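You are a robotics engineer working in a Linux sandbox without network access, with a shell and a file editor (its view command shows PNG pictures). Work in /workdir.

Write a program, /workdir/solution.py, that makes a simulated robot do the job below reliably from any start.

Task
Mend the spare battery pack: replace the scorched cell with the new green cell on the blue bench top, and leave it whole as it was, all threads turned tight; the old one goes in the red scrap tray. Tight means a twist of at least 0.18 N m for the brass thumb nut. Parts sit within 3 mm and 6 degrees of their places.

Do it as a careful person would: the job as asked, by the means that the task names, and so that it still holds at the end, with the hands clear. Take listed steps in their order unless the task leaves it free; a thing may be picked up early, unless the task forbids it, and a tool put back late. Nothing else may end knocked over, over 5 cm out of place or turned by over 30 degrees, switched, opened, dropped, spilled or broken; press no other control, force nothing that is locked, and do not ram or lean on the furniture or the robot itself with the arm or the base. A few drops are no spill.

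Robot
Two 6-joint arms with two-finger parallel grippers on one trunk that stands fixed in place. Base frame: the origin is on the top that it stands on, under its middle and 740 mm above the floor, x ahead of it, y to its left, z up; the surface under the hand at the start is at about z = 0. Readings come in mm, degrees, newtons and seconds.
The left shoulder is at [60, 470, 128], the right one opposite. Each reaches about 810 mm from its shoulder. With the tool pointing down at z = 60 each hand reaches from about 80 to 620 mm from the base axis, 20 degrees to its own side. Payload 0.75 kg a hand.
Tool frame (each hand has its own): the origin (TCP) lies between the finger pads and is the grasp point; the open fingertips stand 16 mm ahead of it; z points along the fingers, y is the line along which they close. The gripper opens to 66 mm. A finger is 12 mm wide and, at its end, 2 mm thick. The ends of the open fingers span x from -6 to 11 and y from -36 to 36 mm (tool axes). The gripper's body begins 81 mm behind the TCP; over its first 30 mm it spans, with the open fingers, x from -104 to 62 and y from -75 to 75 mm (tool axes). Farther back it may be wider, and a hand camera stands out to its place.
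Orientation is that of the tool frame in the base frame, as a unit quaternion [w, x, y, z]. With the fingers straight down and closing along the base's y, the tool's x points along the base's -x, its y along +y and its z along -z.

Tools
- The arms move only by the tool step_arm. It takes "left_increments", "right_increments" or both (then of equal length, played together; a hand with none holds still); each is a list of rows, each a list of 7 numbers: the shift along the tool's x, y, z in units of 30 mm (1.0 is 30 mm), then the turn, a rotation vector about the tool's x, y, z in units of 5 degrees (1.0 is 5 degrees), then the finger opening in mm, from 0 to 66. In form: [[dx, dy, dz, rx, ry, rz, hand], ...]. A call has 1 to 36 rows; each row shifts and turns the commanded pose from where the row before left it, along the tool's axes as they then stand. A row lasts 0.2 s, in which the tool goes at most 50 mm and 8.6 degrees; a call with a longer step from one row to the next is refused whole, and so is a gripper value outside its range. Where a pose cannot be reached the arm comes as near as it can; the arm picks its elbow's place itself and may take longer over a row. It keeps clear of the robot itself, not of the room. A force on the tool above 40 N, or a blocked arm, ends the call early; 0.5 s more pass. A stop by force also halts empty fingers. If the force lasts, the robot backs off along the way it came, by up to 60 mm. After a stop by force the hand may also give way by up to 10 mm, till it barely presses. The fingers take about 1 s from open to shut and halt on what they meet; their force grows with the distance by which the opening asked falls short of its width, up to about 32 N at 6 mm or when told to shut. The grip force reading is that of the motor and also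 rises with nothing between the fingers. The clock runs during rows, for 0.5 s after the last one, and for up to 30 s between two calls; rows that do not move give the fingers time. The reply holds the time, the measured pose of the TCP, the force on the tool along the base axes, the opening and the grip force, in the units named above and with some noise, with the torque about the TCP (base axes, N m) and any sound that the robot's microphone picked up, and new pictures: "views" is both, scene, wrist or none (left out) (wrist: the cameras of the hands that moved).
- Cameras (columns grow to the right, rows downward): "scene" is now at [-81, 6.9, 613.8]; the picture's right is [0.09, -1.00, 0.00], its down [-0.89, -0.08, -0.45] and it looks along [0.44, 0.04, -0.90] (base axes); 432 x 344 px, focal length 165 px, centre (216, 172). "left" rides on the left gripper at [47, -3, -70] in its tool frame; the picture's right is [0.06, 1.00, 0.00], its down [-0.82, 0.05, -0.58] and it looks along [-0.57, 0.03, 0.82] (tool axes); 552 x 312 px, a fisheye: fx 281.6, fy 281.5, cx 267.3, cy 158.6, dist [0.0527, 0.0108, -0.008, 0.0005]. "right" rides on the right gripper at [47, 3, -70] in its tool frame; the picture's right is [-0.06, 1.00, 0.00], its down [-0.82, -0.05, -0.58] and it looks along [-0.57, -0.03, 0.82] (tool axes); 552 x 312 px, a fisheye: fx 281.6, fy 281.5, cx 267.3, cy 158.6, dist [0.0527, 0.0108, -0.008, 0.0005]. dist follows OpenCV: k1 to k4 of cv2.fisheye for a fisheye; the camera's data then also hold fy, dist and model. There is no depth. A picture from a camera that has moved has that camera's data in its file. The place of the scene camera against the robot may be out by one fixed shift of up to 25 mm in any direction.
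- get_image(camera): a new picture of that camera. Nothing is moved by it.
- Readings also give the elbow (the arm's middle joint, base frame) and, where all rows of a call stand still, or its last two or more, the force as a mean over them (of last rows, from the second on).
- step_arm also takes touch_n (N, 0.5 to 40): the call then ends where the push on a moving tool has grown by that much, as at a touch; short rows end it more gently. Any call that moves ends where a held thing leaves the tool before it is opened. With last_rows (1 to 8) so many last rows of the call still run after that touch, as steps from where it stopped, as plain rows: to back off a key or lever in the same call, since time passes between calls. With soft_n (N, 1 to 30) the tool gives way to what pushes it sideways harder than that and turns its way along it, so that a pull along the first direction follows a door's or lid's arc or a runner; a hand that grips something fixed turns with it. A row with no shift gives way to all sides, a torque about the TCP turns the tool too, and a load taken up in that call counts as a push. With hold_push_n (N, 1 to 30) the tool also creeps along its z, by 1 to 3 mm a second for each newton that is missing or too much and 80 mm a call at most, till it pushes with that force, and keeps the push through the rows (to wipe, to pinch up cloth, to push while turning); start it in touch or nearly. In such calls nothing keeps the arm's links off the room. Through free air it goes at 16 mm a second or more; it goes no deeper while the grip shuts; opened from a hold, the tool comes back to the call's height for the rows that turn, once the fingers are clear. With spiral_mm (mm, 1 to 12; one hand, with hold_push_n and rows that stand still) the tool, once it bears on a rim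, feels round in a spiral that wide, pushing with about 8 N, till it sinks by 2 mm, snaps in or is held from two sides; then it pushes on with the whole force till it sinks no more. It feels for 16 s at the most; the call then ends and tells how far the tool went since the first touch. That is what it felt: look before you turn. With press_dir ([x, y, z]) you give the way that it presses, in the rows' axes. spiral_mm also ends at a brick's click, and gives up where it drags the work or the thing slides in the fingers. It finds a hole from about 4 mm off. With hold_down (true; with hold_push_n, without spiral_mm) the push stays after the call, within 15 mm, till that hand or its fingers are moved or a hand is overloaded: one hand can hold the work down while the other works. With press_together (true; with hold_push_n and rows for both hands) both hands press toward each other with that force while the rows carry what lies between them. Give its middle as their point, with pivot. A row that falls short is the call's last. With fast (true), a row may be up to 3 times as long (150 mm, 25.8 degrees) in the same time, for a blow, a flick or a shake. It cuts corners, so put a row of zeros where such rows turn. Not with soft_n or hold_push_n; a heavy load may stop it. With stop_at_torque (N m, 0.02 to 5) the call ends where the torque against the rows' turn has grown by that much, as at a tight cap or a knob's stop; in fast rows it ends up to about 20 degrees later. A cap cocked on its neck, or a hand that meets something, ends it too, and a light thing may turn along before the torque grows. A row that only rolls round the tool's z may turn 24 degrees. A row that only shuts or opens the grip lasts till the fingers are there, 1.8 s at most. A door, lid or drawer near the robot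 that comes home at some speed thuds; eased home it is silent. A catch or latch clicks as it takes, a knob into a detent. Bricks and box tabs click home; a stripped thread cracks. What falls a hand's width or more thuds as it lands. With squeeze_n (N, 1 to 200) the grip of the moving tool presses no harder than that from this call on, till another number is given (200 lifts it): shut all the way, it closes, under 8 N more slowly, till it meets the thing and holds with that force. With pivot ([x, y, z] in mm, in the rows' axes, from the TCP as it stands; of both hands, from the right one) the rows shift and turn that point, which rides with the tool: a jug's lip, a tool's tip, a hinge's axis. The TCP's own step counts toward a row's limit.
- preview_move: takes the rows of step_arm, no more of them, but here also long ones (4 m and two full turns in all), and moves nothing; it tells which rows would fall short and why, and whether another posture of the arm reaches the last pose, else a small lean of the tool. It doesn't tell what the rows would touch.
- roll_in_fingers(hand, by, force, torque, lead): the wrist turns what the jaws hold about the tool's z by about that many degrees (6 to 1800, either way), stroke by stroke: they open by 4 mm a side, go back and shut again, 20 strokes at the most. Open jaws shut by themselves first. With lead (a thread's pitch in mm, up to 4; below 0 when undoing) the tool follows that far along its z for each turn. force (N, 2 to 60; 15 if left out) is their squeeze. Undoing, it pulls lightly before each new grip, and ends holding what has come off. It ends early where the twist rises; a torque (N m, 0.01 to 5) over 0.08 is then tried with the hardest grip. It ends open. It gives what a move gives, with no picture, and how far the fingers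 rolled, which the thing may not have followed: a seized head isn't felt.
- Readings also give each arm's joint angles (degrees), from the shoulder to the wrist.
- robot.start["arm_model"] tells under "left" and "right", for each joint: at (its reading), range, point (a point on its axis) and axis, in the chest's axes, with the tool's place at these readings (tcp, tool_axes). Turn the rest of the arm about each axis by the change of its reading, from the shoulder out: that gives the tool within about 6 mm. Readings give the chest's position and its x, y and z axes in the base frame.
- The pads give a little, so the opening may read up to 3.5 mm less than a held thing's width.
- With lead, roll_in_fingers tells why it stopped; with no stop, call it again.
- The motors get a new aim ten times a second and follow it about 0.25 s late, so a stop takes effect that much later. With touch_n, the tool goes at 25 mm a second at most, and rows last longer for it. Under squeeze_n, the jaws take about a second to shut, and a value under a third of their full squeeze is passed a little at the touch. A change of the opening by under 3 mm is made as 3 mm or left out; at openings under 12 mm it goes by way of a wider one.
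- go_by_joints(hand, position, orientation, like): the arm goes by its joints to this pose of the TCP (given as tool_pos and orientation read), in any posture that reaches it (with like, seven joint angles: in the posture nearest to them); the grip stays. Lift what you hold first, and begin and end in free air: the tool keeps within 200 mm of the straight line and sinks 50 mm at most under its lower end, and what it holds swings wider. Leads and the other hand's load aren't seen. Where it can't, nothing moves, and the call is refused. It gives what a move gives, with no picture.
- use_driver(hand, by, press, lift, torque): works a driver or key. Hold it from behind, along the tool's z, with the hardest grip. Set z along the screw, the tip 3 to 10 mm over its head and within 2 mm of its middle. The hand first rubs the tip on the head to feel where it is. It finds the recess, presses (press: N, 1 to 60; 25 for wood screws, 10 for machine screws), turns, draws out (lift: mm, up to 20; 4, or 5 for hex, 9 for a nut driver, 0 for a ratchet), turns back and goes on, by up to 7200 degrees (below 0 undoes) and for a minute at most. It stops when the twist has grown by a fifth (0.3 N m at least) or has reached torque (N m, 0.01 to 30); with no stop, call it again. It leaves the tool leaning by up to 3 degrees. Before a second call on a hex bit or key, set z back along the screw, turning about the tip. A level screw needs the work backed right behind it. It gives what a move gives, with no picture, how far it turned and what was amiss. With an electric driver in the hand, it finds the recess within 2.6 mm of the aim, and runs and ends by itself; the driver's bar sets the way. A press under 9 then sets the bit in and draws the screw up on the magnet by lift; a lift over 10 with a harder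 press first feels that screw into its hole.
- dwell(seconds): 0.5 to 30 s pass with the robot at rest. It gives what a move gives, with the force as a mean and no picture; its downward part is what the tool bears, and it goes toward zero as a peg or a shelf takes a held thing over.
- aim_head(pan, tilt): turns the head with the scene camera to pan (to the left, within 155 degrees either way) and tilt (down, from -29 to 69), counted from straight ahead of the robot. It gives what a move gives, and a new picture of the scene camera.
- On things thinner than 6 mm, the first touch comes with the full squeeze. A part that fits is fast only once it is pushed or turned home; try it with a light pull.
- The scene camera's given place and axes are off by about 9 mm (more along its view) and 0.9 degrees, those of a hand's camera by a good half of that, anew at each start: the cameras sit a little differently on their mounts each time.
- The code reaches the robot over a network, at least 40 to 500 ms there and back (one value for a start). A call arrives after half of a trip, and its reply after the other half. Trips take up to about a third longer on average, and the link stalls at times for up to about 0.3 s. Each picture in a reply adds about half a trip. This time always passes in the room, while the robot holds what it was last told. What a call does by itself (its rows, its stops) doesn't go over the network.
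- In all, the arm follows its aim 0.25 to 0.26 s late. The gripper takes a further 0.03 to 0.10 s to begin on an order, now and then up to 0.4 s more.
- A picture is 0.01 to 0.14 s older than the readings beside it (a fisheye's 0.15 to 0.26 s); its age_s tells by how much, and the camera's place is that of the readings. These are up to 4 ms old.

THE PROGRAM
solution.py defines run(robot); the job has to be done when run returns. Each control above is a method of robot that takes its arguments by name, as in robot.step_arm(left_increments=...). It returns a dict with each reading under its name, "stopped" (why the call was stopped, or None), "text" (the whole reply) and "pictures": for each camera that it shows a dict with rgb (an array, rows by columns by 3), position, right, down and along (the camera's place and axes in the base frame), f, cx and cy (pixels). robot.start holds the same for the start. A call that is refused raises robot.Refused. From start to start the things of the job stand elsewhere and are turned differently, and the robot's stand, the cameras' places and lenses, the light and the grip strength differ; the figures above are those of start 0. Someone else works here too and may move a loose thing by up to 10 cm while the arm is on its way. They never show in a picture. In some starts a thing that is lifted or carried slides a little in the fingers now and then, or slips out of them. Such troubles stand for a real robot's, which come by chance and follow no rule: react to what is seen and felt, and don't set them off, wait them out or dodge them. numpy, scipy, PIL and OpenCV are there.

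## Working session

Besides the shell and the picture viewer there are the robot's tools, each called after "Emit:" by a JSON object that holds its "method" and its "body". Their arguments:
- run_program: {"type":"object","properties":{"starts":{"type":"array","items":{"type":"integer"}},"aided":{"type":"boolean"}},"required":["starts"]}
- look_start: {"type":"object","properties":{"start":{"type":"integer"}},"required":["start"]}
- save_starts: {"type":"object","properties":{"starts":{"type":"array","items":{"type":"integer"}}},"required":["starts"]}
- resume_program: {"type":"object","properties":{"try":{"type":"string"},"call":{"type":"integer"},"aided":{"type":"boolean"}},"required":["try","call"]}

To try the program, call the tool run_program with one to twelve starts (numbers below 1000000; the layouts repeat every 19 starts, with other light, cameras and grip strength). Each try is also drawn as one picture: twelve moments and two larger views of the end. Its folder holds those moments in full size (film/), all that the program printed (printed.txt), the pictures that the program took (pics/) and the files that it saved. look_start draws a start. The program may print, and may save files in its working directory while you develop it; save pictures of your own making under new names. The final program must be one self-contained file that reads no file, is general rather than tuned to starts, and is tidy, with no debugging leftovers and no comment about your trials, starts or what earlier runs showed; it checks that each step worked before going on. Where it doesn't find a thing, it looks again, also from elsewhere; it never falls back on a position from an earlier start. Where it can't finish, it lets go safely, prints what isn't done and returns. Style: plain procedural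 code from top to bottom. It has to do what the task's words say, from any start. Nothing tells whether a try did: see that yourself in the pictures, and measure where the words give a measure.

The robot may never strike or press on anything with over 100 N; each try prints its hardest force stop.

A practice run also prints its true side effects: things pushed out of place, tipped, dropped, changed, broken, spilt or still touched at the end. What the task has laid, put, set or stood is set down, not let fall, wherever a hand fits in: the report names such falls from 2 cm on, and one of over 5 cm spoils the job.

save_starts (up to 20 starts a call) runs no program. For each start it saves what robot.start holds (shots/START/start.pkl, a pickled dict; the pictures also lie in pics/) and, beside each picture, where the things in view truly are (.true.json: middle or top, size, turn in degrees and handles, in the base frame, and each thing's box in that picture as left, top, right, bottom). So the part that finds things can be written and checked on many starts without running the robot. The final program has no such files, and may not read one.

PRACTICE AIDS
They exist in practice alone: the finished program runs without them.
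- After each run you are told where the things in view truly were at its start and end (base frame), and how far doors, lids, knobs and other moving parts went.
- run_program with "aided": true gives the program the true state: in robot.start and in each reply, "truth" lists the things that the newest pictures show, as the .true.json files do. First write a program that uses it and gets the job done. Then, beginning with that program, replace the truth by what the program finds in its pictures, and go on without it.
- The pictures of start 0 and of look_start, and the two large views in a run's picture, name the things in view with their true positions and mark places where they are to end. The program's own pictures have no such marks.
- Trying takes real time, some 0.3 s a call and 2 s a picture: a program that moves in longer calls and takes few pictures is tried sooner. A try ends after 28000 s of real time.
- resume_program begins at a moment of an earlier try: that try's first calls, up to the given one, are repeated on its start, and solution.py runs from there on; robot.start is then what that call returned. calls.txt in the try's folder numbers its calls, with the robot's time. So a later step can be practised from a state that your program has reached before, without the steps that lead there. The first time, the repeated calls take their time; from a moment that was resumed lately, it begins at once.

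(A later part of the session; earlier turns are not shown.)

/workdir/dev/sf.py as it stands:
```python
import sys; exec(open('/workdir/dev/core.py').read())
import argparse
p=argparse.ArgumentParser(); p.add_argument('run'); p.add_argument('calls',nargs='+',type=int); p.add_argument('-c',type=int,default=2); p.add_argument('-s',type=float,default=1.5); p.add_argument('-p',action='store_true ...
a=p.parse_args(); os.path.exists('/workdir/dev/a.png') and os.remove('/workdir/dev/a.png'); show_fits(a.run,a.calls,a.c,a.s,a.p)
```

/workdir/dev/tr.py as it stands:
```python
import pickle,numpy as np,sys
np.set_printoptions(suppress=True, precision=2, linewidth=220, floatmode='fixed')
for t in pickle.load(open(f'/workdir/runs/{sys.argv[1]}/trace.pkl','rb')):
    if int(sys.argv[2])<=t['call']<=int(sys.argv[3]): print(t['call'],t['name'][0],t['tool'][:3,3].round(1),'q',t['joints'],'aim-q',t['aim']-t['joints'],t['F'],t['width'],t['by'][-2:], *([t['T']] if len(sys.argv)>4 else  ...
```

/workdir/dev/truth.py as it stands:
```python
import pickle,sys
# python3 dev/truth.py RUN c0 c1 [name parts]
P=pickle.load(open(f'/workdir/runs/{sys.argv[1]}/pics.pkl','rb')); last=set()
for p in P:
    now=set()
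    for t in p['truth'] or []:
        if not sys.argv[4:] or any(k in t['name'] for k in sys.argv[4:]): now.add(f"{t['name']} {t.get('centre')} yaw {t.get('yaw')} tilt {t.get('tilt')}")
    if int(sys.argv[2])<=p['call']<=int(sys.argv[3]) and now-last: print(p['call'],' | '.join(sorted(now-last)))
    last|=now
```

Emit:
{"method": "run_program", "body": {"starts": [21,27,114,115,120,123,124,125,126,127,130,131], "aided": true}}

```text
start 21: the program ran to its end; ended at 1410 s after 621 calls; force stops 0; side effects: none; picture: runs/027_start21/film.png
truly, at the start (base frame, mm): battery pack base middle [140.0, 156.0, 63.0], turned -15.0 degrees; green cell middle [302.0, -79.0, 22.0], turned -90.0 degrees; battery pack hood middle [140.0, 156.0, 65.0], turned -15.0 degrees; brass thumb nut middle [51.0, 181.0, 124.0], turned -15.0 degrees; brass thumb nut middle [228.0, 132.0, 124.0], turned -15.0 degrees; scrap top [375.0, 38.0, 4.0], turned 11.0 degrees; safety goggles middle [610.0, -370.0, 37.0], turned -115.0 degrees; bench meter range knob middle [474.0, 529.0, 50.0], turned to 0.0 degrees (shut 0.0, open 180.0)
truly, at the end (base frame, mm): battery pack base middle [140.0, 159.0, 63.0], turned -15.0 degrees; battery pack hood middle [140.0, 159.0, 65.0], turned -15.0 degrees; brass thumb nut middle [52.0, 183.0, 124.0], turned -97.0 degrees; brass thumb nut middle [229.0, 136.0, 124.0], turned -61.0 degrees; scorched cell middle [386.0, 52.0, 20.0], turned 42.0 degrees; scrap top [375.0, 39.0, 4.0], turned 11.0 degrees; bench meter range knob middle [474.0, 529.0, 50.0], turned to 0.0 degrees (shut 0.0, open 180.0); safety goggles middle [610.0, -370.0, 37.0], turned -115.0 degrees; bench meter middle [595.0, 600.0, 45.0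], turned -85.0 degrees; battery leaflet middle [578.0, 187.0, 133.0], turned -91.0 degrees
truly, parts that move: bench meter range knob turns from 0 (shut) to 180 (open) degrees: 0 at the start, 0 to 0 on the way, 0 at the end
0:0 1:38 2:100 Trying again: the nut slipped out of the left hand.
3:188 4:211 5:233 6:257 7:265 8:306 9:363 10:393 11:422 12:458 13:535 The pack is mended.
end call 621 t 1410.0

start 27: the program ran to its end; ended at 1299 s after 606 calls; force stops 0; side effects: none; picture: runs/027_start27/film.png
truly, at the start (base frame, mm): battery pack base middle [156.0, 162.0, 63.0], turned -53.0 degrees; green cell middle [202.0, -79.0, 22.0], turned -90.0 degrees; battery pack hood middle [156.0, 162.0, 65.0], turned -53.0 degrees; brass thumb nut middle [101.0, 236.0, 124.0], turned -53.0 degrees; brass thumb nut middle [211.0, 88.0, 124.0], turned -53.0 degrees; scrap top [240.0, -205.0, 4.0], turned -90.0 degrees; bench meter range knob middle [374.0, 529.0, 50.0], turned to 0.0 degrees (shut 0.0, open 180.0); bench meter middle [495.0, 600.0, 45.0], turned -85.0 degrees; safety goggles middle [510.0, -370.0, 37.0], turned -115.0 degrees; red scrap tray middle [240.0, -205.0, 16.0], turned -90.0 degrees; battery leaflet middle [482.0, 114.0, 133.0], turned -94.0 degrees
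truly, at the end (base frame, mm): battery pack base middle [156.0, 162.0, 63.0], turned -53.0 degrees; battery pack hood middle [156.0, 163.0, 65.0], turned -53.0 degrees; brass thumb nut middle [102.0, 236.0, 124.0], turned -122.0 degrees; brass thumb nut middle [211.0, 89.0, 124.0], turned -134.0 degrees; scorched cell middle [247.0, -206.0, 20.0], turned -30.0 degrees; scrap top [243.0, -206.0, 4.0], turned -90.0 degrees; bench meter range knob middle [374.0, 529.0, 50.0], turned to 0.0 degrees (shut 0.0, open 180.0); safety goggles middle [510.0, -370.0, 37.0], turned -115.0 degrees; bench meter middle [495.0, 600.0, 45.0], turned -85.0 degrees; red scrap tray middle [243.0, -206.0, 16.0], turned -90.0 degrees; battery leaflet middle [482.0, 114.0, 133.0], turned -94.0 degrees
truly, parts that move: bench meter range knob turns from 0 (shut) to 180 (open) degrees: 0 at the start, 0 to 0 on the way, 0 at the end
0:0 1:38 2:99 3:159 4:182 5:204 6:228 7:236 8:287 9:343 10:373 11:401 12:437 13:520 The pack is mended.
end call 606 t 1298.5

start 114: the program ran to its end; ended at 1547 s after 635 calls; force stops 0; side effects: none; picture: runs/027_start114/film.png
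truly, at the start (base frame, mm): battery pack base middle [175.0, 52.0, 63.0], turned -95.0 degrees; green cell middle [302.0, -79.0, 22.0], turned -90.0 degrees; battery pack hood middle [175.0, 52.0, 65.0], turned -95.0 degrees; brass thumb nut middle [183.0, 144.0, 124.0], turned -95.0 degrees; brass thumb nut middle [166.0, -39.0, 124.0], turned -95.0 degrees; scrap top [340.0, -205.0, 4.0], turned -90.0 degrees; battery leaflet middle [499.0, 217.0, 133.0], turned -82.0 degrees; red scrap tray middle [340.0, -205.0, 16.0], turned -90.0 degrees; safety goggles middle [610.0, -370.0, 37.0], turned -115.0 degrees
truly, at the end (base frame, mm): battery pack base middle [175.0, 53.0, 63.0], turned -95.0 degrees; battery pack hood middle [175.0, 53.0, 65.0], turned -95.0 degrees; brass thumb nut middle [183.0, 144.0, 124.0], turned -167.0 degrees; brass thumb nut middle [166.0, -39.0, 124.0], turned -171.0 degrees; scorched cell middle [349.0, -213.0, 20.0], turned -60.0 degrees; scrap top [341.0, -206.0, 4.0], turned -90.0 degrees; bench meter range knob middle [474.0, 529.0, 50.0], turned to 0.0 degrees (shut 0.0, open 180.0); battery leaflet middle [499.0, 217.0, 133.0], turned -82.0 degrees; red scrap tray middle [341.0, -206.0, 16.0], turned -90.0 degrees; safety goggles middle [610.0, -370.0, 37.0], turned -115.0 degrees; bench meter middle [596.0, 600.0, 45.0], turned -85.0 degrees
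truly, parts that move: bench meter range knob turns from 0 (shut) to 180 (open) degrees: 0 at the start, 0 to 0 on the way, 0 at the end
0:0 1:38 2:96 3:156 4:179 5:201 6:225 7:233 8:275 9:333 10:361 11:388 12:424 13:550 The pack is mended.
end call 635 t 1547.3

start 115: the program ran to its end; ended at 1508 s after 590 calls; force stops 0; side effects: none; picture: runs/027_start115/film.png
truly, at the start (base frame, mm): battery pack base middle [254.0, 160.0, 63.0], turned -130.0 degrees; green cell middle [302.0, -79.0, 22.0], turned -90.0 degrees; battery pack hood middle [254.0, 160.0, 65.0], turned -130.0 degrees; brass thumb nut middle [313.0, 231.0, 124.0], turned -130.0 degrees; brass thumb nut middle [195.0, 90.0, 124.0], turned -130.0 degrees; scrap top [340.0, -205.0, 4.0], turned -90.0 degrees; red scrap tray middle [340.0, -205.0, 16.0], turned -90.0 degrees; battery leaflet middle [558.0, -13.0, 133.0], turned -79.0 degrees; safety goggles middle [610.0, -370.0, 37.0], turned -115.0 degrees
truly, at the end (base frame, mm): battery pack base middle [253.0, 161.0, 63.0], turned -130.0 degrees; battery pack hood middle [253.0, 159.0, 65.0], turned -130.0 degrees; brass thumb nut middle [313.0, 231.0, 124.0], turned 154.0 degrees; brass thumb nut middle [194.0, 91.0, 124.0], turned 147.0 degrees; scorched cell middle [343.0, -206.0, 20.0], turned -60.0 degrees; scrap top [340.0, -205.0, 4.0], turned -90.0 degrees; bench meter range knob middle [474.0, 529.0, 50.0], turned to 0.0 degrees (shut 0.0, open 180.0); red scrap tray middle [340.0, -205.0, 16.0], turned -90.0 degrees; safety goggles middle [610.0, -370.0, 37.0], turned -115.0 degrees; bench meter middle [595.0, 600.0, 45.0], turned -85.0 degrees
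truly, parts that move: bench meter range knob turns from 0 (shut) to 180 (open) degrees: 0 at the start, 0 to 0 on the way, 0 at the end
0:0 1:38 2:98 3:157 4:180 5:202 6:226 7:234 8:286 9:339 10:366 11:393 12:427 13:510 The pack is mended.
end call 590 t 1507.6

start 120: the program ran to its end; ended at 1326 s after 594 calls; force stops 0; side effects: none; picture: runs/027_start120/film.png
truly, at the start (base frame, mm): battery pack base middle [226.0, 257.0, 63.0], turned -112.0 degrees; green cell middle [202.0, -79.0, 22.0], turned -90.0 degrees; battery pack hood middle [226.0, 257.0, 65.0], turned -112.0 degrees; brass thumb nut middle [260.0, 342.0, 124.0], turned -112.0 degrees; brass thumb nut middle [192.0, 171.0, 124.0], turned -112.0 degrees; scrap top [240.0, -205.0, 4.0], turned -90.0 degrees; bench meter range knob middle [374.0, 529.0, 50.0], turned to 0.0 degrees (shut 0.0, open 180.0); battery leaflet middle [454.0, 165.0, 133.0], turned -96.0 degrees; bench meter middle [495.0, 600.0, 45.0], turned -85.0 degrees; safety goggles middle [510.0, -370.0, 37.0], turned -115.0 degrees; red scrap tray middle [240.0, -205.0, 16.0], turned -90.0 degrees
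truly, at the end (base frame, mm): battery pack base middle [225.0, 257.0, 63.0], turned -112.0 degrees; battery pack hood middle [224.0, 257.0, 65.0], turned -112.0 degrees; brass thumb nut middle [259.0, 343.0, 124.0], turned -169.0 degrees; brass thumb nut middle [190.0, 172.0, 124.0], turned -168.0 degrees; scorched cell middle [245.0, -203.0, 20.0], turned -30.0 degrees; scrap top [240.0, -205.0, 4.0], turned -90.0 degrees; bench meter range knob middle [374.0, 529.0, 50.0], turned to 0.0 degrees (shut 0.0, open 180.0); safety goggles middle [510.0, -370.0, 37.0], turned -115.0 degrees; bench meter middle [495.0, 600.0, 45.0], turned -85.0 degrees; red scrap tray middle [240.0, -205.0, 16.0], turned -90.0 degrees; battery leaflet middle [454.0, 165.0, 133.0], turned -96.0 degrees
truly, parts that move: bench meter range knob turns from 0 (shut) to 180 (open) degrees: 0 at the start, 0 to 0 on the way, 0 at the end
0:0 1:38 2:98 3:159 4:182 5:204 6:229 7:237 8:279 9:332 10:360 11:394 12:427 13:503 The pack is mended.
end call 594 t 1326.1

start 123: the program ran to its end; ended at 1493 s after 631 calls; force stops 0; side effects: none; picture: runs/027_start123/film.png
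truly, at the start (base frame, mm): battery pack base middle [111.0, 149.0, 63.0], turned -84.0 degrees; green cell middle [102.0, -79.0, 22.0], turned -90.0 degrees; battery pack hood middle [111.0, 149.0, 65.0], turned -84.0 degrees; brass thumb nut middle [102.0, 241.0, 124.0], turned -84.0 degrees; brass thumb nut middle [121.0, 58.0, 124.0], turned -84.0 degrees; scrap top [140.0, -205.0, 4.0], turned -90.0 degrees; safety goggles middle [410.0, -370.0, 37.0], turned -115.0 degrees; battery leaflet middle [402.0, 197.0, 133.0], turned -87.0 degrees; bench meter range knob middle [274.0, 529.0, 50.0], turned to 0.0 degrees (shut 0.0, open 180.0); bench meter middle [395.0, 600.0, 45.0], turned -85.0 degrees; red scrap tray middle [140.0, -205.0, 16.0], turned -90.0 degrees
truly, at the end (base frame, mm): battery pack base middle [111.0, 151.0, 63.0], turned -84.0 degrees; battery pack hood middle [112.0, 152.0, 65.0], turned -84.0 degrees; brass thumb nut middle [101.0, 242.0, 124.0], turned -154.0 degrees; brass thumb nut middle [121.0, 59.0, 124.0], turned -33.0 degrees; scorched cell middle [145.0, -204.0, 20.0], turned -29.0 degrees; scrap top [143.0, -206.0, 4.0], turned -90.0 degrees; bench meter range knob middle [274.0, 529.0, 50.0], turned to 0.0 degrees (shut 0.0, open 180.0); safety goggles middle [410.0, -370.0, 37.0], turned -115.0 degrees; bench meter middle [395.0, 600.0, 45.0], turned -85.0 degrees; battery leaflet middle [402.0, 197.0, 133.0], turned -87.0 degrees; red scrap tray middle [143.0, -206.0, 16.0], turned -90.0 degrees
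truly, parts that move: bench meter range knob turns from 0 (shut) to 180 (open) degrees: 0 at the start, 0 to 0 on the way, 0 at the end
0:0 1:38 2:99 3:177 4:201 5:223 6:247 7:257 8:300 9:358 10:388 11:416 12:450 13:539 The pack is mended.
end call 631 t 1492.5

start 124: the program ran to its end; ended at 1388 s after 643 calls; force stops 2, the hardest at 61 N; side effects: none; picture: runs/027_start124/film.png
truly, at the start (base frame, mm): battery pack base middle [168.0, 178.0, 63.0], turned -122.0 degrees; green cell middle [152.0, -129.0, 22.0], turned -90.0 degrees; battery pack hood middle [168.0, 178.0, 65.0], turned -122.0 degrees; brass thumb nut middle [217.0, 256.0, 124.0], turned -122.0 degrees; brass thumb nut middle [119.0, 100.0, 124.0], turned -122.0 degrees; scrap top [190.0, -255.0, 4.0], turned -90.0 degrees; safety goggles middle [460.0, -420.0, 37.0], turned -115.0 degrees; bench meter range knob middle [324.0, 479.0, 50.0], turned to 0.0 degrees (shut 0.0, open 180.0); red scrap tray middle [190.0, -255.0, 16.0], turned -90.0 degrees; bench meter middle [445.0, 550.0, 45.0], turned -85.0 degrees; battery leaflet middle [459.0, 31.0, 133.0], turned -95.0 degrees
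truly, at the end (base frame, mm): battery pack base middle [166.0, 179.0, 63.0], turned -123.0 degrees; battery pack hood middle [165.0, 179.0, 65.0], turned -123.0 degrees; brass thumb nut middle [216.0, 257.0, 124.0], turned -110.0 degrees; brass thumb nut middle [117.0, 102.0, 124.0], turned 160.0 degrees; scorched cell middle [193.0, -253.0, 20.0], turned -29.0 degrees; scrap top [192.0, -255.0, 4.0], turned -90.0 degrees; bench meter range knob middle [324.0, 479.0, 50.0], turned to 0.0 degrees (shut 0.0, open 180.0); safety goggles middle [460.0, -420.0, 37.0], turned -115.0 degrees; bench meter middle [446.0, 550.0, 45.0], turned -85.0 degrees; red scrap tray middle [192.0, -255.0, 16.0], turned -90.0 degrees
truly, parts that move: bench meter range knob turns from 0 (shut) to 180 (open) degrees: 0 at the start, 0 to 0 on the way, 0 at the end
0:0 1:38 2:98 3:158 4:181 5:204 6:228 7:236 8:291 9:345 10:381 11:409 12:448 13:526 Trying again: the left arm is held up on its way.
The pack is mended.
end call 643 t 1387.8

start 125: the program ran to its end; ended at 1404 s after 679 calls; force stops 0; side effects: none; picture: runs/027_start125/film.png
truly, at the start (base frame, mm): battery pack base middle [297.0, 115.0, 63.0], turned -146.0 degrees; green cell middle [302.0, -79.0, 22.0], turned -90.0 degrees; battery pack hood middle [297.0, 115.0, 65.0], turned -146.0 degrees; brass thumb nut middle [373.0, 165.0, 124.0], turned -146.0 degrees; brass thumb nut middle [220.0, 64.0, 124.0], turned -146.0 degrees; scrap top [340.0, -205.0, 4.0], turned -90.0 degrees; red scrap tray middle [340.0, -205.0, 16.0], turned -90.0 degrees; battery leaflet middle [595.0, 13.0, 133.0], turned -88.0 degrees; bench meter range knob middle [474.0, 529.0, 50.0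], turned to 0.0 degrees (shut 0.0, open 180.0)
truly, at the end (base frame, mm): battery pack base middle [296.0, 115.0, 63.0], turned -146.0 degrees; battery pack hood middle [295.0, 114.0, 65.0], turned -147.0 degrees; brass thumb nut middle [373.0, 166.0, 124.0], turned 117.0 degrees; brass thumb nut middle [220.0, 64.0, 124.0], turned 132.0 degrees; scorched cell middle [348.0, -208.0, 20.0], turned -61.0 degrees; scrap top [344.0, -197.0, 4.0], turned -90.0 degrees; bench meter range knob middle [474.0, 529.0, 50.0], turned to 0.0 degrees (shut 0.0, open 180.0); red scrap tray middle [344.0, -197.0, 16.0], turned -90.0 degrees; safety goggles middle [610.0, -370.0, 37.0], turned -115.0 degrees; bench meter middle [596.0, 600.0, 45.0], turned -85.0 degrees
truly, parts that move: bench meter range knob turns from 0 (shut) to 180 (open) degrees: 0 at the start, 0 to 0 on the way, 0 at the end
0:0 1:38 2:98 3:157 4:180 5:202 6:226 7:234 8:286 9:353 10:380 11:410 12:448 Trying again: the nut slipped out of the left hand.
13:592 The pack is mended.
end call 678 t 1404.3

start 126: the program ran to its end; ended at 1609 s after 771 calls; force stops 0; side effects: none; picture: runs/027_start126/film.png
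truly, at the start (base frame, mm): battery pack base middle [48.0, 194.0, 63.0], turned -112.0 degrees; green cell middle [102.0, -79.0, 22.0], turned -90.0 degrees; battery pack hood middle [48.0, 194.0, 65.0], turned -112.0 degrees; brass thumb nut middle [82.0, 280.0, 124.0], turned -112.0 degrees; brass thumb nut middle [14.0, 109.0, 124.0], turned -112.0 degrees; scrap top [140.0, -205.0, 4.0], turned -90.0 degrees; safety goggles middle [410.0, -370.0, 37.0], turned -115.0 degrees; bench meter range knob middle [274.0, 529.0, 50.0], turned to 0.0 degrees (shut 0.0, open 180.0); bench meter middle [395.0, 600.0, 45.0], turned -85.0 degrees; red scrap tray middle [140.0, -205.0, 16.0], turned -90.0 degrees
truly, at the end (base frame, mm): battery pack base middle [48.0, 195.0, 63.0], turned -112.0 degrees; battery pack hood middle [47.0, 195.0, 65.0], turned -112.0 degrees; brass thumb nut middle [82.0, 281.0, 124.0], turned -167.0 degrees; brass thumb nut middle [13.0, 110.0, 124.0], turned 134.0 degrees; scorched cell middle [144.0, -202.0, 20.0], turned -30.0 degrees; scrap top [142.0, -206.0, 4.0], turned -90.0 degrees; bench meter range knob middle [274.0, 529.0, 50.0], turned to 0.0 degrees (shut 0.0, open 180.0); safety goggles middle [410.0, -370.0, 37.0], turned -115.0 degrees; bench meter middle [395.0, 600.0, 45.0], turned -85.0 degrees; red scrap tray middle [142.0, -206.0, 16.0], turned -90.0 degrees
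truly, parts that move: bench meter range knob turns from 0 (shut) to 180 (open) degrees: 0 at the start, 0 to 0 on the way, 0 at the end
0:0 1:38 2:188 3:247 4:270 5:292 6:316 7:324 8:366 9:420 10:448 11:479 12:512 13:681 The pack is mended.
end call 771 t 1608.7

start 127: the program ran to its end; ended at 1347 s after 631 calls; force stops 0; side effects: none; picture: runs/027_start127/film.png
truly, at the start (base frame, mm): battery pack base middle [267.0, 160.0, 63.0], turned -64.0 degrees; green cell middle [252.0, -79.0, 22.0], turned -90.0 degrees; battery pack hood middle [267.0, 160.0, 65.0], turned -64.0 degrees; brass thumb nut middle [226.0, 242.0, 124.0], turned -64.0 degrees; brass thumb nut middle [308.0, 77.0, 124.0], turned -64.0 degrees; scrap top [290.0, -205.0, 4.0], turned -90.0 degrees; bench meter range knob middle [424.0, 529.0, 50.0], turned to 0.0 degrees (shut 0.0, open 180.0); battery leaflet middle [526.0, 123.0, 133.0], turned -85.0 degrees; safety goggles middle [560.0, -370.0, 37.0], turned -115.0 degrees; red scrap tray middle [290.0, -205.0, 16.0], turned -90.0 degrees
truly, at the end (base frame, mm): battery pack base middle [266.0, 160.0, 63.0], turned -64.0 degrees; battery pack hood middle [266.0, 161.0, 65.0], turned -64.0 degrees; brass thumb nut middle [226.0, 243.0, 124.0], turned -142.0 degrees; brass thumb nut middle [306.0, 77.0, 124.0], turned -63.0 degrees; scorched cell middle [296.0, -203.0, 20.0], turned -30.0 degrees; scrap top [290.0, -205.0, 4.0], turned -90.0 degrees; bench meter range knob middle [424.0, 529.0, 50.0], turned to 0.0 degrees (shut 0.0, open 180.0); safety goggles middle [560.0, -370.0, 37.0], turned -115.0 degrees; red scrap tray middle [290.0, -205.0, 16.0], turned -90.0 degrees; bench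 meter middle [545.0, 600.0, 45.0], turned -85.0 degrees; battery leaflet middle [526.0, 123.0, 133.0], turned -85.0 degrees
truly, parts that move: bench meter range knob turns from 0 (shut) to 180 (open) degrees: 0 at the start, 0 to 0 on the way, 0 at the end
0:0 1:38 2:98 3:157 4:180 5:202 6:226 7:234 8:276 9:330 10:357 11:385 12:421 13:501 The pack is mended.
end call 631 t 1347.1

start 130: the program ran to its end; ended at 1350 s after 544 calls; force stops 0; side effects: bp hood on the floor; picture: runs/027_start130/film.png
truly, at the start (base frame, mm): battery pack base middle [202.0, 102.0, 63.0], turned -80.0 degrees; green cell middle [152.0, -129.0, 22.0], turned -90.0 degrees; battery pack hood middle [202.0, 102.0, 65.0], turned -80.0 degrees; brass thumb nut middle [185.0, 193.0, 124.0], turned -80.0 degrees; brass thumb nut middle [219.0, 12.0, 124.0], turned -80.0 degrees; scrap top [190.0, -255.0, 4.0], turned -90.0 degrees; battery leaflet middle [411.0, 108.0, 133.0], turned -86.0 degrees; bench meter range knob middle [324.0, 479.0, 50.0], turned to 0.0 degrees (shut 0.0, open 180.0); red scrap tray middle [190.0, -255.0, 16.0], turned -90.0 degrees; bench meter middle [446.0, 550.0, 45.0], turned -85.0 degrees
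truly, at the end (base frame, mm): battery pack base middle [202.0, 102.0, 63.0], turned -80.0 degrees; green cell middle [191.0, 161.0, 49.0], turned -80.0 degrees; green cell middle [198.0, 122.0, 49.0], turned -80.0 degrees; green cell middle [205.0, 82.0, 49.0], turned -89.0 degrees; green cell middle [213.0, 43.0, 49.0], turned -80.0 degrees; yellow cell spacer middle [202.0, 102.0, 83.0], turned -80.0 degrees; contact board middle [202.0, 102.0, 96.0], turned -79.0 degrees; brass thumb nut middle [-40.0, 199.0, 8.0], turned -177.0 degrees; brass thumb nut middle [-42.0, 279.0, 8.0], turned -167.0 degrees; scorched cell middle [192.0, -252.0, 20.0], turned -30.0 degrees; scrap top [190.0, -255.0, 4.0], turned -90.0 degrees; bench meter range knob middle [324.0, 479.0, 50.0], turned to 0.0 degrees (shut 0.0, open 180.0); safety goggles middle [460.0, -420.0, 37.0], turned -115.0 degrees; bench meter middle [446.0, 550.0, 45.0], turned -85.0 degrees; red scrap tray middle [190.0, -255.0, 16.0], turned -90.0 degrees; battery leaflet middle [411.0, 108.0, 133.0], turned -86.0 degrees
truly, parts that move: bench meter range knob turns from 0 (shut) to 180 (open) degrees: 0 at the start, 0 to 0 on the way, 0 at the end
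0:0 1:38 2:98 3:157 Trying again: the hood slipped out of the left hand.
4:192 5:215 6:239 7:247 8:290 9:346 10:374 11:401 Trying again: the hood slipped out of the left hand.
Trying again: the hood cannot be found.
Trying again: the hood cannot be found.
Trying again: the hood cannot be found.
Trying again: the hood cannot be found.
Stopped: the hood cannot be found. Not done: put back the hood, screw on a nut, screw on a nut.
end call 544 t 1350.1

start 131: the program ran to its end; ended at 1486 s after 666 calls; force stops 0; side effects: none; picture: runs/027_start131/film.png
truly, at the start (base frame, mm): battery pack base middle [182.0, -8.0, 63.0], turned -88.0 degrees; green cell middle [152.0, -179.0, 22.0], turned -90.0 degrees; battery pack hood middle [182.0, -8.0, 65.0], turned -88.0 degrees; brass thumb nut middle [178.0, 84.0, 124.0], turned -88.0 degrees; brass thumb nut middle [185.0, -100.0, 124.0], turned -88.0 degrees; scrap top [190.0, -305.0, 4.0], turned -90.0 degrees; battery leaflet middle [406.0, 85.0, 133.0], turned -95.0 degrees; red scrap tray middle [190.0, -305.0, 16.0], turned -90.0 degrees; safety goggles middle [460.0, -470.0, 37.0], turned -115.0 degrees
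truly, at the end (base frame, mm): battery pack base middle [182.0, -8.0, 63.0], turned -88.0 degrees; battery pack hood middle [181.0, -8.0, 65.0], turned -88.0 degrees; brass thumb nut middle [178.0, 84.0, 124.0], turned 179.0 degrees; brass thumb nut middle [185.0, -100.0, 124.0], turned -161.0 degrees; scorched cell middle [194.0, -305.0, 20.0], turned -27.0 degrees; scrap top [195.0, -306.0, 4.0], turned -90.0 degrees; bench meter range knob middle [324.0, 429.0, 50.0], turned to 0.0 degrees (shut 0.0, open 180.0); safety goggles middle [460.0, -470.0, 37.0], turned -115.0 degrees; bench meter middle [446.0, 500.0, 45.0], turned -85.0 degrees; red scrap tray middle [195.0, -306.0, 16.0], turned -90.0 degrees; battery leaflet middle [406.0, 85.0, 133.0], turned -95.0 degrees
truly, parts that move: bench meter range knob turns from 0 (shut) to 180 (open) degrees: 0 at the start, 0 to 0 on the way, 0 at the end
0:0 1:38 2:97 3:157 4:182 5:206 6:230 7:238 8:280 9:336 10:368 11:411 12:451 13:572 The pack is mended.
end call 666 t 1486.0
```

```bash
cd /workdir; awk '/== 3/,/== 4/' runs/027_start130/log.txt | cut -c1-200; awk '/== 11/,0' runs/027_start130/log.txt | cut -c1-200 | head -30; python3 dev/truth.py 027_start130 157 430 hood; python3 dev/tr.py 027_start130 404 420
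```

```text
== 3 take off the hood call 157 t 454.5 cpu 158
  [161] l pack [199.5  96.7   0.1] -81.9 d [-0.07 -0.07 -0.    0.   -0.   -0.06] 0.91/0.93/125t 0.91/0.94/125 0.91/0.94/125 e [ 1.66  0.24 -0.45  0.25 -1.65  5.94]
  [162] l settle 0 [ 0.5  -0.01 -1.38 -0.08 -0.04 -0.14] F [0.0, 1.0, 1.0]
  [163] l pack [199.6  96.7   0.1] -82.0 d [ 0.17 -0.   -0.   -0.   -0.   -0.1 ] 0.93/0.91/140t 0.94/0.92/141 0.93/0.92/140 e [ 1.67  0.25 -0.44  0.24 -1.64  5.93]
  [165] l settle glide [ 0.27  0.12 -0.24  0.06  0.11  0.26] F [0.5, -0.5, 1.4]
  [165] l settle 0 [ 0.27  0.12 -0.24  0.06  0.11  0.26] F [0.5, -0.5, 1.4]
  [167] l hold hood w 54.6 [-0.46 -0.27  0.05  0.31 -0.2   0.01] 0.88/0.98/177
  [168] STOP left stopped in row 8 (left hand): the held thing left the tool; the commanded pose is now the measured one [0.4, -2.1, -2.4]
  [168] ! AGAIN the hood slipped out of the left hand
  [171] l pack [199.9  96.9   0.1] -81.7 d [ 0.28  0.18  0.   -0.    0.    0.24] 0.83/0.96/146t 0.83/0.95/147 0.83/0.95/146 e [ 1.68  0.22 -0.46  0.18 -1.67  5.87]
  [171] l hood [200.3  97.7  14.6] -81.4 d [ 0.38  0.84  0.5   0.05 -0.05  0.35] 0.92/0.88/106
  [171] sits hood [0.   0.83 0.67 1.2  1.01 0.56]
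  [173] l pack [199.8  97.1   0.1] -81.8 d [-0.12  0.23  0.   -0.    0.02 -0.14] 0.95/0.95/172t 0.94/0.95/171 0.94/0.95/171 e [ 1.63  0.24 -0.48  0.18 -1.66  5.86]
  [174] l settle 1 [-0.59  0.34  0.21  0.03  0.03 -0.14] F [-0.6, -0.3, 2.5]
  [175] l pack [199.8  97.1   0.1] -81.9 d [ 0.04 -0.02 -0.   -0.01  0.   -0.05] 0.94/0.94/142t 0.95/0.94/143 0.94/0.94/142 e [ 1.63  0.27 -0.46  0.19 -1.67  5.85]
  [177] l settle glide [-0.09  0.38 -0.27  0.08  0.04 -0.13] F [-0.2, 0.9, 1.7]
  [177] l settle 0 [-0.09  0.38 -0.27  0.08  0.04 -0.13] F [-0.2, 0.9, 1.7]
  [179] l hold hood w 54.6 [ 0.15 -0.13 -0.02  0.12 -0.12 -0.02] 0.88/0.98/178
  [181] l hold hood w 54.6 [ 0.35  0.03 -0.09 -0.03  0.01 -0.03] 0.89/0.85/178
  [181] spot hood [-130.  210.] -90.00000000000001 62.29535121960447 0
  [185] l hold hood w 54.6 [ 0.06  0.27  0.04 -0.15  0.05 -0.03] 0.96/0.96/206
  [189] l settle glide [ 0.61  0.34  0.88  0.06 -0.19 -0.04] F [-1.0, -1.2, 1.8]
  [192] l hood [-129.4  210.1   -0.1] -89.9 d [-0.33 -0.36 -0.02 -0.13 -0.02  0.1 ] 0.96/0.99/130 0.96/0.99/131 0.96/0.99/130
== 4 take off the board call 192 t 518.6 cpu 174
== 11 put back the hood call 401 t 927.3 cpu 284
  [404] l hood [-128.8  211.2   -0. ] -89.7 d [0.29 1.15 0.21 0.07 0.18 0.21] 0.96/1.00/133 0.96/1.00/133 0.96/1.00/133
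  [405] l settle 0 [-0.35  0.6   0.87  0.02 -0.17  0.07] F [-0.7, -0.3, 1.9]
  [406] l hood [-128.7  211.3    0. ] -89.8 d [ 0.04 -0.04  0.11  0.14 -0.04 -0.06] 0.98/0.99/145 0.98/0.99/145 0.98/0.99/145
  [408] l settle glide [-0.28  0.08  0.12 -0.22 -0.06  0.2 ] F [0.4, -0.5, 2.2]
  [408] l settle 0 [-0.28  0.08  0.12 -0.22 -0.06  0.2 ] F [0.4, -0.5, 2.2]
  [410] l hold hood w 54.6 [-0.45  0.83  0.09 -0.1  -0.15  0.14] 0.93/0.93/195
  [412] l hold hood w 54.6 [-0.01  0.   -0.   -0.    0.02 -0.  ] 0.93/0.96/197
  [413] STOP left stopped in row 6 (left hand): the held thing left the tool; the commanded pose is now the measured one [-0.9, -1.3, -2.6]
  [413] TEXT heard: thud
  [413] ! AGAIN the hood slipped out of the left hand
  [421] below []
  [423] l NO hood 0.03/-0.52/0
  [423] l NO hood 0.03/-0.52/0
  [425] l NO hood 0.02/-0.67/0
  [425] l NO hood 0.33/0.19/22 0.39/0.46/17 0.37/0.07/24
  [427] l NO hood 0.00/0.00/0
  [427] l NO hood 0.00/0.00/0
  [429] l NO hood 0.07/-0.65/-1
  [429] l NO hood 0.29/0.03/28 0.29/0.03/27 0.24/0.06/15
  [431] l NO hood 0.07/-0.52/1
  [431] l NO hood 0.28/0.43/16 0.28/0.43/16 0.31/0.29/18
  [433] l NO hood 0.06/-0.50/0
  [433] l NO hood 0.46/0.17/26 0.40/0.22/24 0.32/0.19/19
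  [435] l NO hood 0.00/0.00/0
  [435] l NO hood 0.32/0.51/15 0.31/0.49/14 0.31/0.37/13
  [437] l NO hood 0.15/-0.43/6
  [437] l NO hood 0.21/0.18/14 0.11/0.43/9 0.19/0.16/12
  [439] l NO hood 0.00/0.00/0
  [439] l NO hood 0.39/0.49/20 0.36/0.38/15 0.37/-0.07/20
171 battery pack hood [203.0, 103.0, 65.0] yaw -80.0 tilt 0
181 battery pack hood [203.0, 103.0, 197.0] yaw -80.0 tilt 0
185 battery pack hood [-130.0, 206.0, 81.0] yaw -88.0 tilt 1
192 battery pack hood [-129.0, 206.0, 51.0] yaw -88.0 tilt 0
410 battery pack hood [-128.0, 206.0, 51.0] yaw -88.0 tilt 0
412 battery pack hood [-129.0, 207.0, 80.0] yaw -88.0 tilt 0
417 battery pack hood [-405.0, -129.0, -712.0] yaw -15.0 tilt 90
404 l [-127.60  211.60  174.20] q [128.59 -11.71 114.08  -7.41  71.70  36.20] aim-q [-0.12 -0.15 -0.81 -0.12 -0.21 -0.24] [2.2, 2.0, -0.4] 65.9 ['look', 'play']
405 l [-129.30  209.50  129.00] q [128.52  -8.44 119.69  -7.80  63.30  37.50] aim-q [-0.32 -0.11  0.19 -0.06 -0.62 -0.23] [-0.7, -0.3, 1.9] 65.9 ['follow', 'play']
406 l [-128.70  209.50  128.00] q [128.42  -8.42 119.89  -7.79  63.09  37.48] aim-q [-0.22 -0.13 -0.01 -0.08 -0.41 -0.21] [-0.9, -1.0, 2.0] 65.9 ['look', 'play']
407 l [-128.40  209.50  112.10] q [128.41  -7.29 121.98  -8.07  59.81  37.98] aim-q [-0.25  0.08 -0.13  0.13 -0.22 -0.40] [-0.3, -0.1, 3.2] 65.9 ['glide', 'hop']
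408 l [-129.10  208.80   95.40] q [128.43  -5.62 123.68  -8.40  56.50  38.58] aim-q [-0.30 -0.09 -0.01  0.18 -0.21 -0.52] [0.4, -0.5, 2.2] 65.9 ['glide', 'hop']
409 l [-128.30  208.90   94.40] q [128.29  -5.51 123.77  -8.31  56.46  38.32] aim-q [-0.16 -0.20 -0.10  0.08 -0.17 -0.26] [-2.0, -0.5, 8.3] 54.6 ['set_opening', 'play']
410 l [-128.30  208.90   94.40] q [128.29  -5.53 123.79  -8.31  56.45  38.32] aim-q [-0.16 -0.17 -0.12  0.08 -0.16 -0.26] [-1.5, -0.8, 6.9] 54.6 ['look', 'play']
411 l [-128.60  209.10  122.90] q [128.23  -7.68 120.08  -7.53  62.68  37.17] aim-q [ 0.07 -1.57 -0.76 -0.23  0.05  0.12] [-0.2, -1.5, -6.1] 54.6 ['follow', 'play']
412 l [-128.70  209.00  123.30] q [128.22  -7.68 119.99  -7.53  62.79  37.17] aim-q [ 0.07 -1.57 -0.68 -0.23 -0.06  0.12] [-1.1, -0.4, -5.1] 54.6 ['look', 'play']
413 l [-129.30  208.30  199.80] q [128.27 -11.27 108.59  -6.90  77.58  35.50] aim-q [0.00 0.00 0.00 0.00 0.00 0.00] [-0.9, -1.3, -2.6] 5.2 ['follow', 'play']
414 l [-129.20  208.20  199.80] q [128.23 -11.29 108.60  -6.88  77.52  35.49] aim-q [ 0.04  0.02 -0.01 -0.02  0.05  0.01] [-1.6, -1.3, 1.0] 66.0 ['set_opening', 'play']
415 l [-127.00  209.60  275.40] q [128.21 -12.40  95.35  -6.89  90.77  34.13] aim-q [ 0.02 -0.21 -0.70  0.23  0.01 -0.19] [0.2, 0.0, -1.8] 66.0 ['follow', 'play']
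416 l [-91.90 259.50 274.00] q [124.62 -16.08  98.55  -0.79 102.89  -5.59] aim-q [ 0.11 -0.61  0.39  0.13  0.22  0.01] [-2.1, -2.5, 1.4] 66.0 ['follow', 'play']
417 l [-91.70 259.80 274.00] q [124.64 -16.10  98.57  -0.82 102.96  -5.80] aim-q [ 0.08 -0.59  0.38  0.16  0.15  0.22] [-2.2, -2.3, 1.6] 66.0 ['look', 'play']
418 l [-173.50  268.30  274.70] q [136.22  -9.80  92.26   1.88  98.45  81.00] aim-q [ 0.01  0.50 -0.70  0.28  0.11  0.10] [2.9, 2.2, -1.7] 66.0 ['follow', 'play']
419 l [-174.00  268.50  275.10] q [136.28  -9.79  92.17   1.90  98.47  81.20] aim-q [-0.05  0.49 -0.61  0.26  0.10 -0.11] [3.6, 2.2, -2.6] 66.0 ['look', 'play']
420 l [-58.00 188.90 273.30] q [112.74 -10.85  93.62  -2.66  97.69 -92.67] aim-q [ 0.02  0.26 -0.42 -0.15 -0.12  0.01] [1.5, 3.6, -1.4] 66.0 ['follow', 'play']
```

```bash
cd /workdir && awk '/== 13/,0' runs/027_start124/log.txt | cut -c1-220 | head -50; grep -n STOP runs/027_start124/log.txt | cut -c1-200
```

```text
== 13 screw on a nut call 526 t 1149.5 cpu 271
  [530] l nut [286.3 423.1  -1.3] 89.7 d [35.68 43.28 -0.43 -0.1   0.03 -0.  ] 0.91/1.00/49 0.26/0.26/2 0.00/1.00/0
  [534] l nut [285.1 423.3  -0.6] 89.8 d [-0.92 -0.22  1.01  0.11 -0.09  0.  ] 0.93/1.00/59 0.93/1.00/59 0.40/0.90/4
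  [535] STOP left stopped in row 4 (left hand): the force on the tool passed its limit at 61 N (the readings are from after the  [-2.9, -1.1, 3.4]
  [535] ! AGAIN the left arm is held up on its way
  [539] l nut [286.  422.7  -1.2] 89.8 d [ 0.78 -0.5  -0.79  0.04 -0.    0.  ] 0.83/1.00/49 0.83/1.00/49 0.33/-0.03/2
  [541] l settle 1 [-0.    0.6   0.25 -0.16 -0.12  0.12] F [-4.5, 0.5, 3.2]
  [542] l nut [285.4 423.   -0.6] 89.8 d [ 0.    0.12  1.06  0.   -0.12 -0.  ] 0.94/1.00/59 0.94/1.00/59 0.15/1.00/0
  [543] l settle glide [ 1.67 -0.79 15.03  0.1  -0.8   0.85] F [-11.6, 1.2, 24.7]
  [548] l nut [285.  423.1  -0.7] 89.8 d [-0.53  0.09 -0.33 -0.08 -0.   -0.  ] 0.88/1.00/53 0.88/1.00/53 0.36/1.00/3
  [553] l settle 4 [-0.89 -1.82  0.9   0.02 -0.01  1.59] F [-12.6, -2.4, 13.9]
  [554] l nut [285.5 423.1  -0.7] 89.8 d [ 0.3  -0.03 -0.14  0.05  0.13 -0.  ] 0.92/1.00/58 0.92/1.00/58 0.19/1.00/0
  [555] STOP left stopped (left hand): the force on the tool passed its limit at 40 N (the readings are from after the stop); th [-2.0, -2.1, 4.6]
  [555] l settle glide [-1.03 -3.5  19.91 -0.44 -0.66  3.02] F [-2.0, -2.1, 4.6]
  [560] l nut [285.7 422.6  -1.4] 89.8 d [ 0.46 -0.51 -0.6  -0.12 -0.23  0.  ] 0.86/1.00/50 0.86/1.00/50 0.00/1.00/0
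  [562] l settle 1 [ 0.27  0.08  0.01 -0.09 -0.15  0.36] F [-0.3, 0.1, 1.2]
  [563] l nut [285.5 422.5  -1. ] 89.7 d [ 0.31 -0.22  0.87  0.07 -0.02  0.  ] 0.88/1.00/52 0.88/1.00/52 0.00/1.00/0
  [565] l settle glide [-0.03  0.16  0.21 -0.15 -0.   -0.16] F [0.1, 0.3, 2.2]
  [565] l settle 0 [-0.03  0.16  0.21 -0.15 -0.   -0.16] F [0.1, 0.3, 2.2]
  [567] l hold nut w 24.6 [ 0.01 -0.   -0.26  0.1  -0.08  0.  ] 0.97/1.00/62
  [569] l hold nut w 24.6 [-0.03 -0.03  0.02  0.17  0.25  0.  ] 0.92/1.00/55
  [572] l hold nut w 24.6 [-0.01 -0.04  0.09 -0.02 -0.19 -0.  ] 0.95/1.00/60
  [572] l pack [164.  179.1   0. ] 57.4 d [ 0.57 -0.14 -0.01  0.    0.   -0.07] 0.93/0.79/263t 0.94/0.79/268 0.93/0.79/266 e [-0.    0.31 -0.23 -0.83  1.55 -1.2 ]
  [574] l hold nut w 24.6 [-0.12  0.13  0.19 -0.   -0.    0.01] 0.96/1.00/60
  [574] l pack [164.  179.2   0. ] 57.3 d [-0.03  0.12 -0.    0.01 -0.01 -0.05] 0.92/0.89/140t 0.93/0.89/143 0.92/0.89/142 e [-0.01  0.29 -0.27 -0.86  1.55 -1.26]
  [576] l hold nut w 24.6 [-0.02 -0.1  -0.03 -0.03 -0.07 -0.  ] 0.96/1.00/61
  [578] l settle 2 [ 0.34  0.38 -0.6   0.14 -0.01  0.39] F [0.1, 2.0, 0.3]
  [579] l settle glide [ 0.23 -0.43  0.98 -0.19 -0.18  0.05] F [0.6, 2.2, 11.2]
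  [580] l hold nut w 24.6 [-0.02  0.07  0.19 -0.06  0.25  0.  ] 0.91/1.00/56
  [580] lag [ 0.35 -0.45 -0.24]
  [583] l pack [164.2 179.2   0. ] 57.3 d [ 0.18  0.03  0.   -0.    0.    0.02] 0.75/0.87/249t 0.76/0.87/251 0.75/0.87/250 e [-0.    0.29 -0.25 -0.88  1.53 -1.26]
  [583] l nut [214.1 256.9 122.4] 57.3 d [ 0.09  0.16  0.48  0.03  0.04 -0.  ] 0.82/1.00/45
  [583] sits nut [0.13 0.16 0.53]
  [586] l pack [164.1 179.4   0. ] 57.3 d [-0.05  0.19 -0.   -0.01 -0.01 -0.08] 0.74/0.97/122t 0.74/0.97/126 0.74/0.97/125 e [-0.01  0.32 -0.26 -0.88  1.56 -1.26]
  [587] l settle 0 [-0.56 -0.44 -0.31 -0.3   0.01  0.03] F [0.3, -0.6, 2.1]
  [588] l pack [163.9 179.4   0. ] 57.2 d [-0.19  0.03  0.   -0.    0.01 -0.02] 0.74/0.96/128t 0.74/0.95/130 0.74/0.95/129 e [-0.02  0.33 -0.28 -0.88  1.58 -1.25]
  [590] l settle glide [ 0.28 -0.61  0.55 -0.24 -0.2   0.05] F [-0.3, -0.1, 1.3]
  [590] l settle 0 [ 0.28 -0.61  0.55 -0.24 -0.2   0.05] F [-0.3, -0.1, 1.3]
  [613] STOP left stopped in row 3 (left hand): the torque grew by the amount asked; the commanded pose is now the measured one [-0.7, 0.9, 1.1]
  [617] l pack [163.7 180.    0. ] 57.6 d [-0.21  0.54 -0.   -0.    0.    0.32] 0.85/0.85/321t 0.85/0.85/322 0.85/0.85/320 e [-0.02  0.33 -0.27 -0.9   1.58 -1.25]
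  [617] l nut [212.9 257.4 114.7] 57.6 d [-0.37 -0.33 -1.19  0.15 -0.05 -0.01] 0.84/1.00/46 0.84/1.00/46
  [619] l pack [163.6 180.1   0. ] 57.6 d [-0.11  0.1  -0.    0.    0.    0.  ] 0.79/0.92/110t 0.79/0.92/111 0.79/0.91/109 e [-0.02  0.32 -0.26 -0.91  1.58 -1.27]
  [619] l nut [213.1 257.6 116.3] 57.6 d [-0.14 -0.17  0.44 -0.1  -0.01  0.01] 0.90/1.00/54 0.90/1.00/54
  [619] nut height 116.0 1.0503507382113881
  [622] l pack [163.6 180.4   0. ] 57.4 d [-0.07  0.34 -0.   -0.   -0.   -0.14] 0.78/0.96/139t 0.77/0.96/136 0.77/0.96/136 e [-0.02  0.31 -0.26 -0.92  1.57 -1.27]
  [624] l settle 1 [ 0.25 -0.87  0.1  -0.12  0.06  0.02] F [0.3, -0.2, 1.8]
  [625] l pack [163.5 180.3   0. ] 57.5 d [-0.08 -0.09  0.   -0.01  0.01  0.03] 0.75/0.96/132t 0.75/0.96/132 0.75/0.96/131 e [-0.04  0.31 -0.24 -0.95  1.53 -1.27]
  [627] l settle glide [-0.82 -0.1   0.01 -0.14 -0.   -0.  ] F [-0.1, -1.3, 2.4]
  [631] l settle 4 [-0.37  0.61 -0.65  0.23 -0.03  0.07] F [-1.1, 2.9, -1.1]
  [633] twist -0.02 59.21409001741804 24.6
260:  [503] STOP left stopped in row 3 (left hand): the torque grew by the amount asked; the commanded pose is now the measured one [0.7, -0.3, 0.3]
280:  [535] STOP left stopped in row 4 (left hand): the force on the tool passed its limit at 61 N (the readings are from after the  [-2.9, -1.1, 3.4]
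289:  [555] STOP left stopped (left hand): the force on the tool passed its limit at 40 N (the readings are from after the stop); th [-2.0, -2.1, 4.6]
315:  [613] STOP left stopped in row 3 (left hand): the torque grew by the amount asked; the commanded pose is now the measured one [-0.7, 0.9, 1.1]
```

```bash
cd /workdir && cat > dev/t64.py <<'E'
import pickle,glob,numpy as np,re
np.set_printoptions(suppress=True,precision=0)
for d in sorted(glob.glob('/workdir/runs/0[12]*')):
    try: T=pickle.load(open(d+'/trace.pkl','rb')); L=open(d+'/log.txt').read()
    except Exception: continue
    for m in re.finditer(r'\[(\d+)\] (?:! AGAIN|STOPPED) the (.*?) slipped',L):
        c=int(m.group(1)); t={x['call']:x for x in T}
        if c not in t: continue
        step=re.findall(r'== (\d+) ',L[:m.start()])[-1]
        print(d[-13:],m.group(2),'step',step,'call',c,(t[c]['stopped'] or '')[:18],'z',[round(t[k]['tool'][2,3]) for k in range(c-4,c+1)],'dxy',round(np.linalg.norm(t[c]['tool'][:2,3]-t[c-1]['tool'][:2,3])),t[c]['by'][-4:],'thud' if f'[{c}] TEXT heard: thud' in L else '', 'dt',round(t[c]['t']-t[c-1]['t'],1))
E
python3 dev/t64.py; python3 dev/sf.py 027_start130 406 412 417 419 -c 2 -s 1.1
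```

```text
s/022_start23 nut step 1 call 90 stopped in row 6 ( z [167, 168, 174, 175, 51] dxy 5 ['move_over', 'travel', 'follow', 'play']  dt 1.9
s/022_start25 old cell step 7 call 286 stopped (left hand z [204, 94, 93, 86, 87] dxy 2 ['park', 'set_down', 'glide', 'hop']  dt 0.7
s/022_start34 nut step 2 call 150 stopped in row 6 ( z [166, 167, 174, 174, 50] dxy 3 ['move_over', 'travel', 'follow', 'play']  dt 2.1
s/022_start37 nut step 2 call 166 stopped in row 1 ( z [142, 141, 141, 165, 166] dxy 0 ['pick', 'look_past_load', 'look', 'play']  dt 0.8
s/026_start24 hood step 3 call 183 stopped in row 7 ( z [126, 110, 109, 109, 167] dxy 1 ['shift', 'travel', 'follow', 'play']  dt 2.0
s/026_start27 new cell step 8 call 346  z [206, 197, 177, 158, 145] dxy 5 ['insert', 'lower_in', 'glide', 'hop']  dt 0.9
/027_start125 nut step 12 call 459 stopped in row 4 ( z [33, 21, 20, 20, 50] dxy 0 ['shift', 'travel', 'follow', 'play']  dt 2.1
/027_start130 hood step 3 call 168 stopped in row 8 ( z [124, 109, 108, 108, 185] dxy 0 ['shift', 'travel', 'follow', 'play']  dt 2.6
/027_start130 hood step 11 call 413 stopped in row 6 ( z [94, 94, 123, 123, 200] dxy 1 ['shift', 'travel', 'follow', 'play'] thud dt 2.1
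s/027_start21 nut step 2 call 147 stopped in row 4 ( z [153, 142, 142, 142, 169] dxy 1 ['shift', 'travel', 'follow', 'play']  dt 1.7
```

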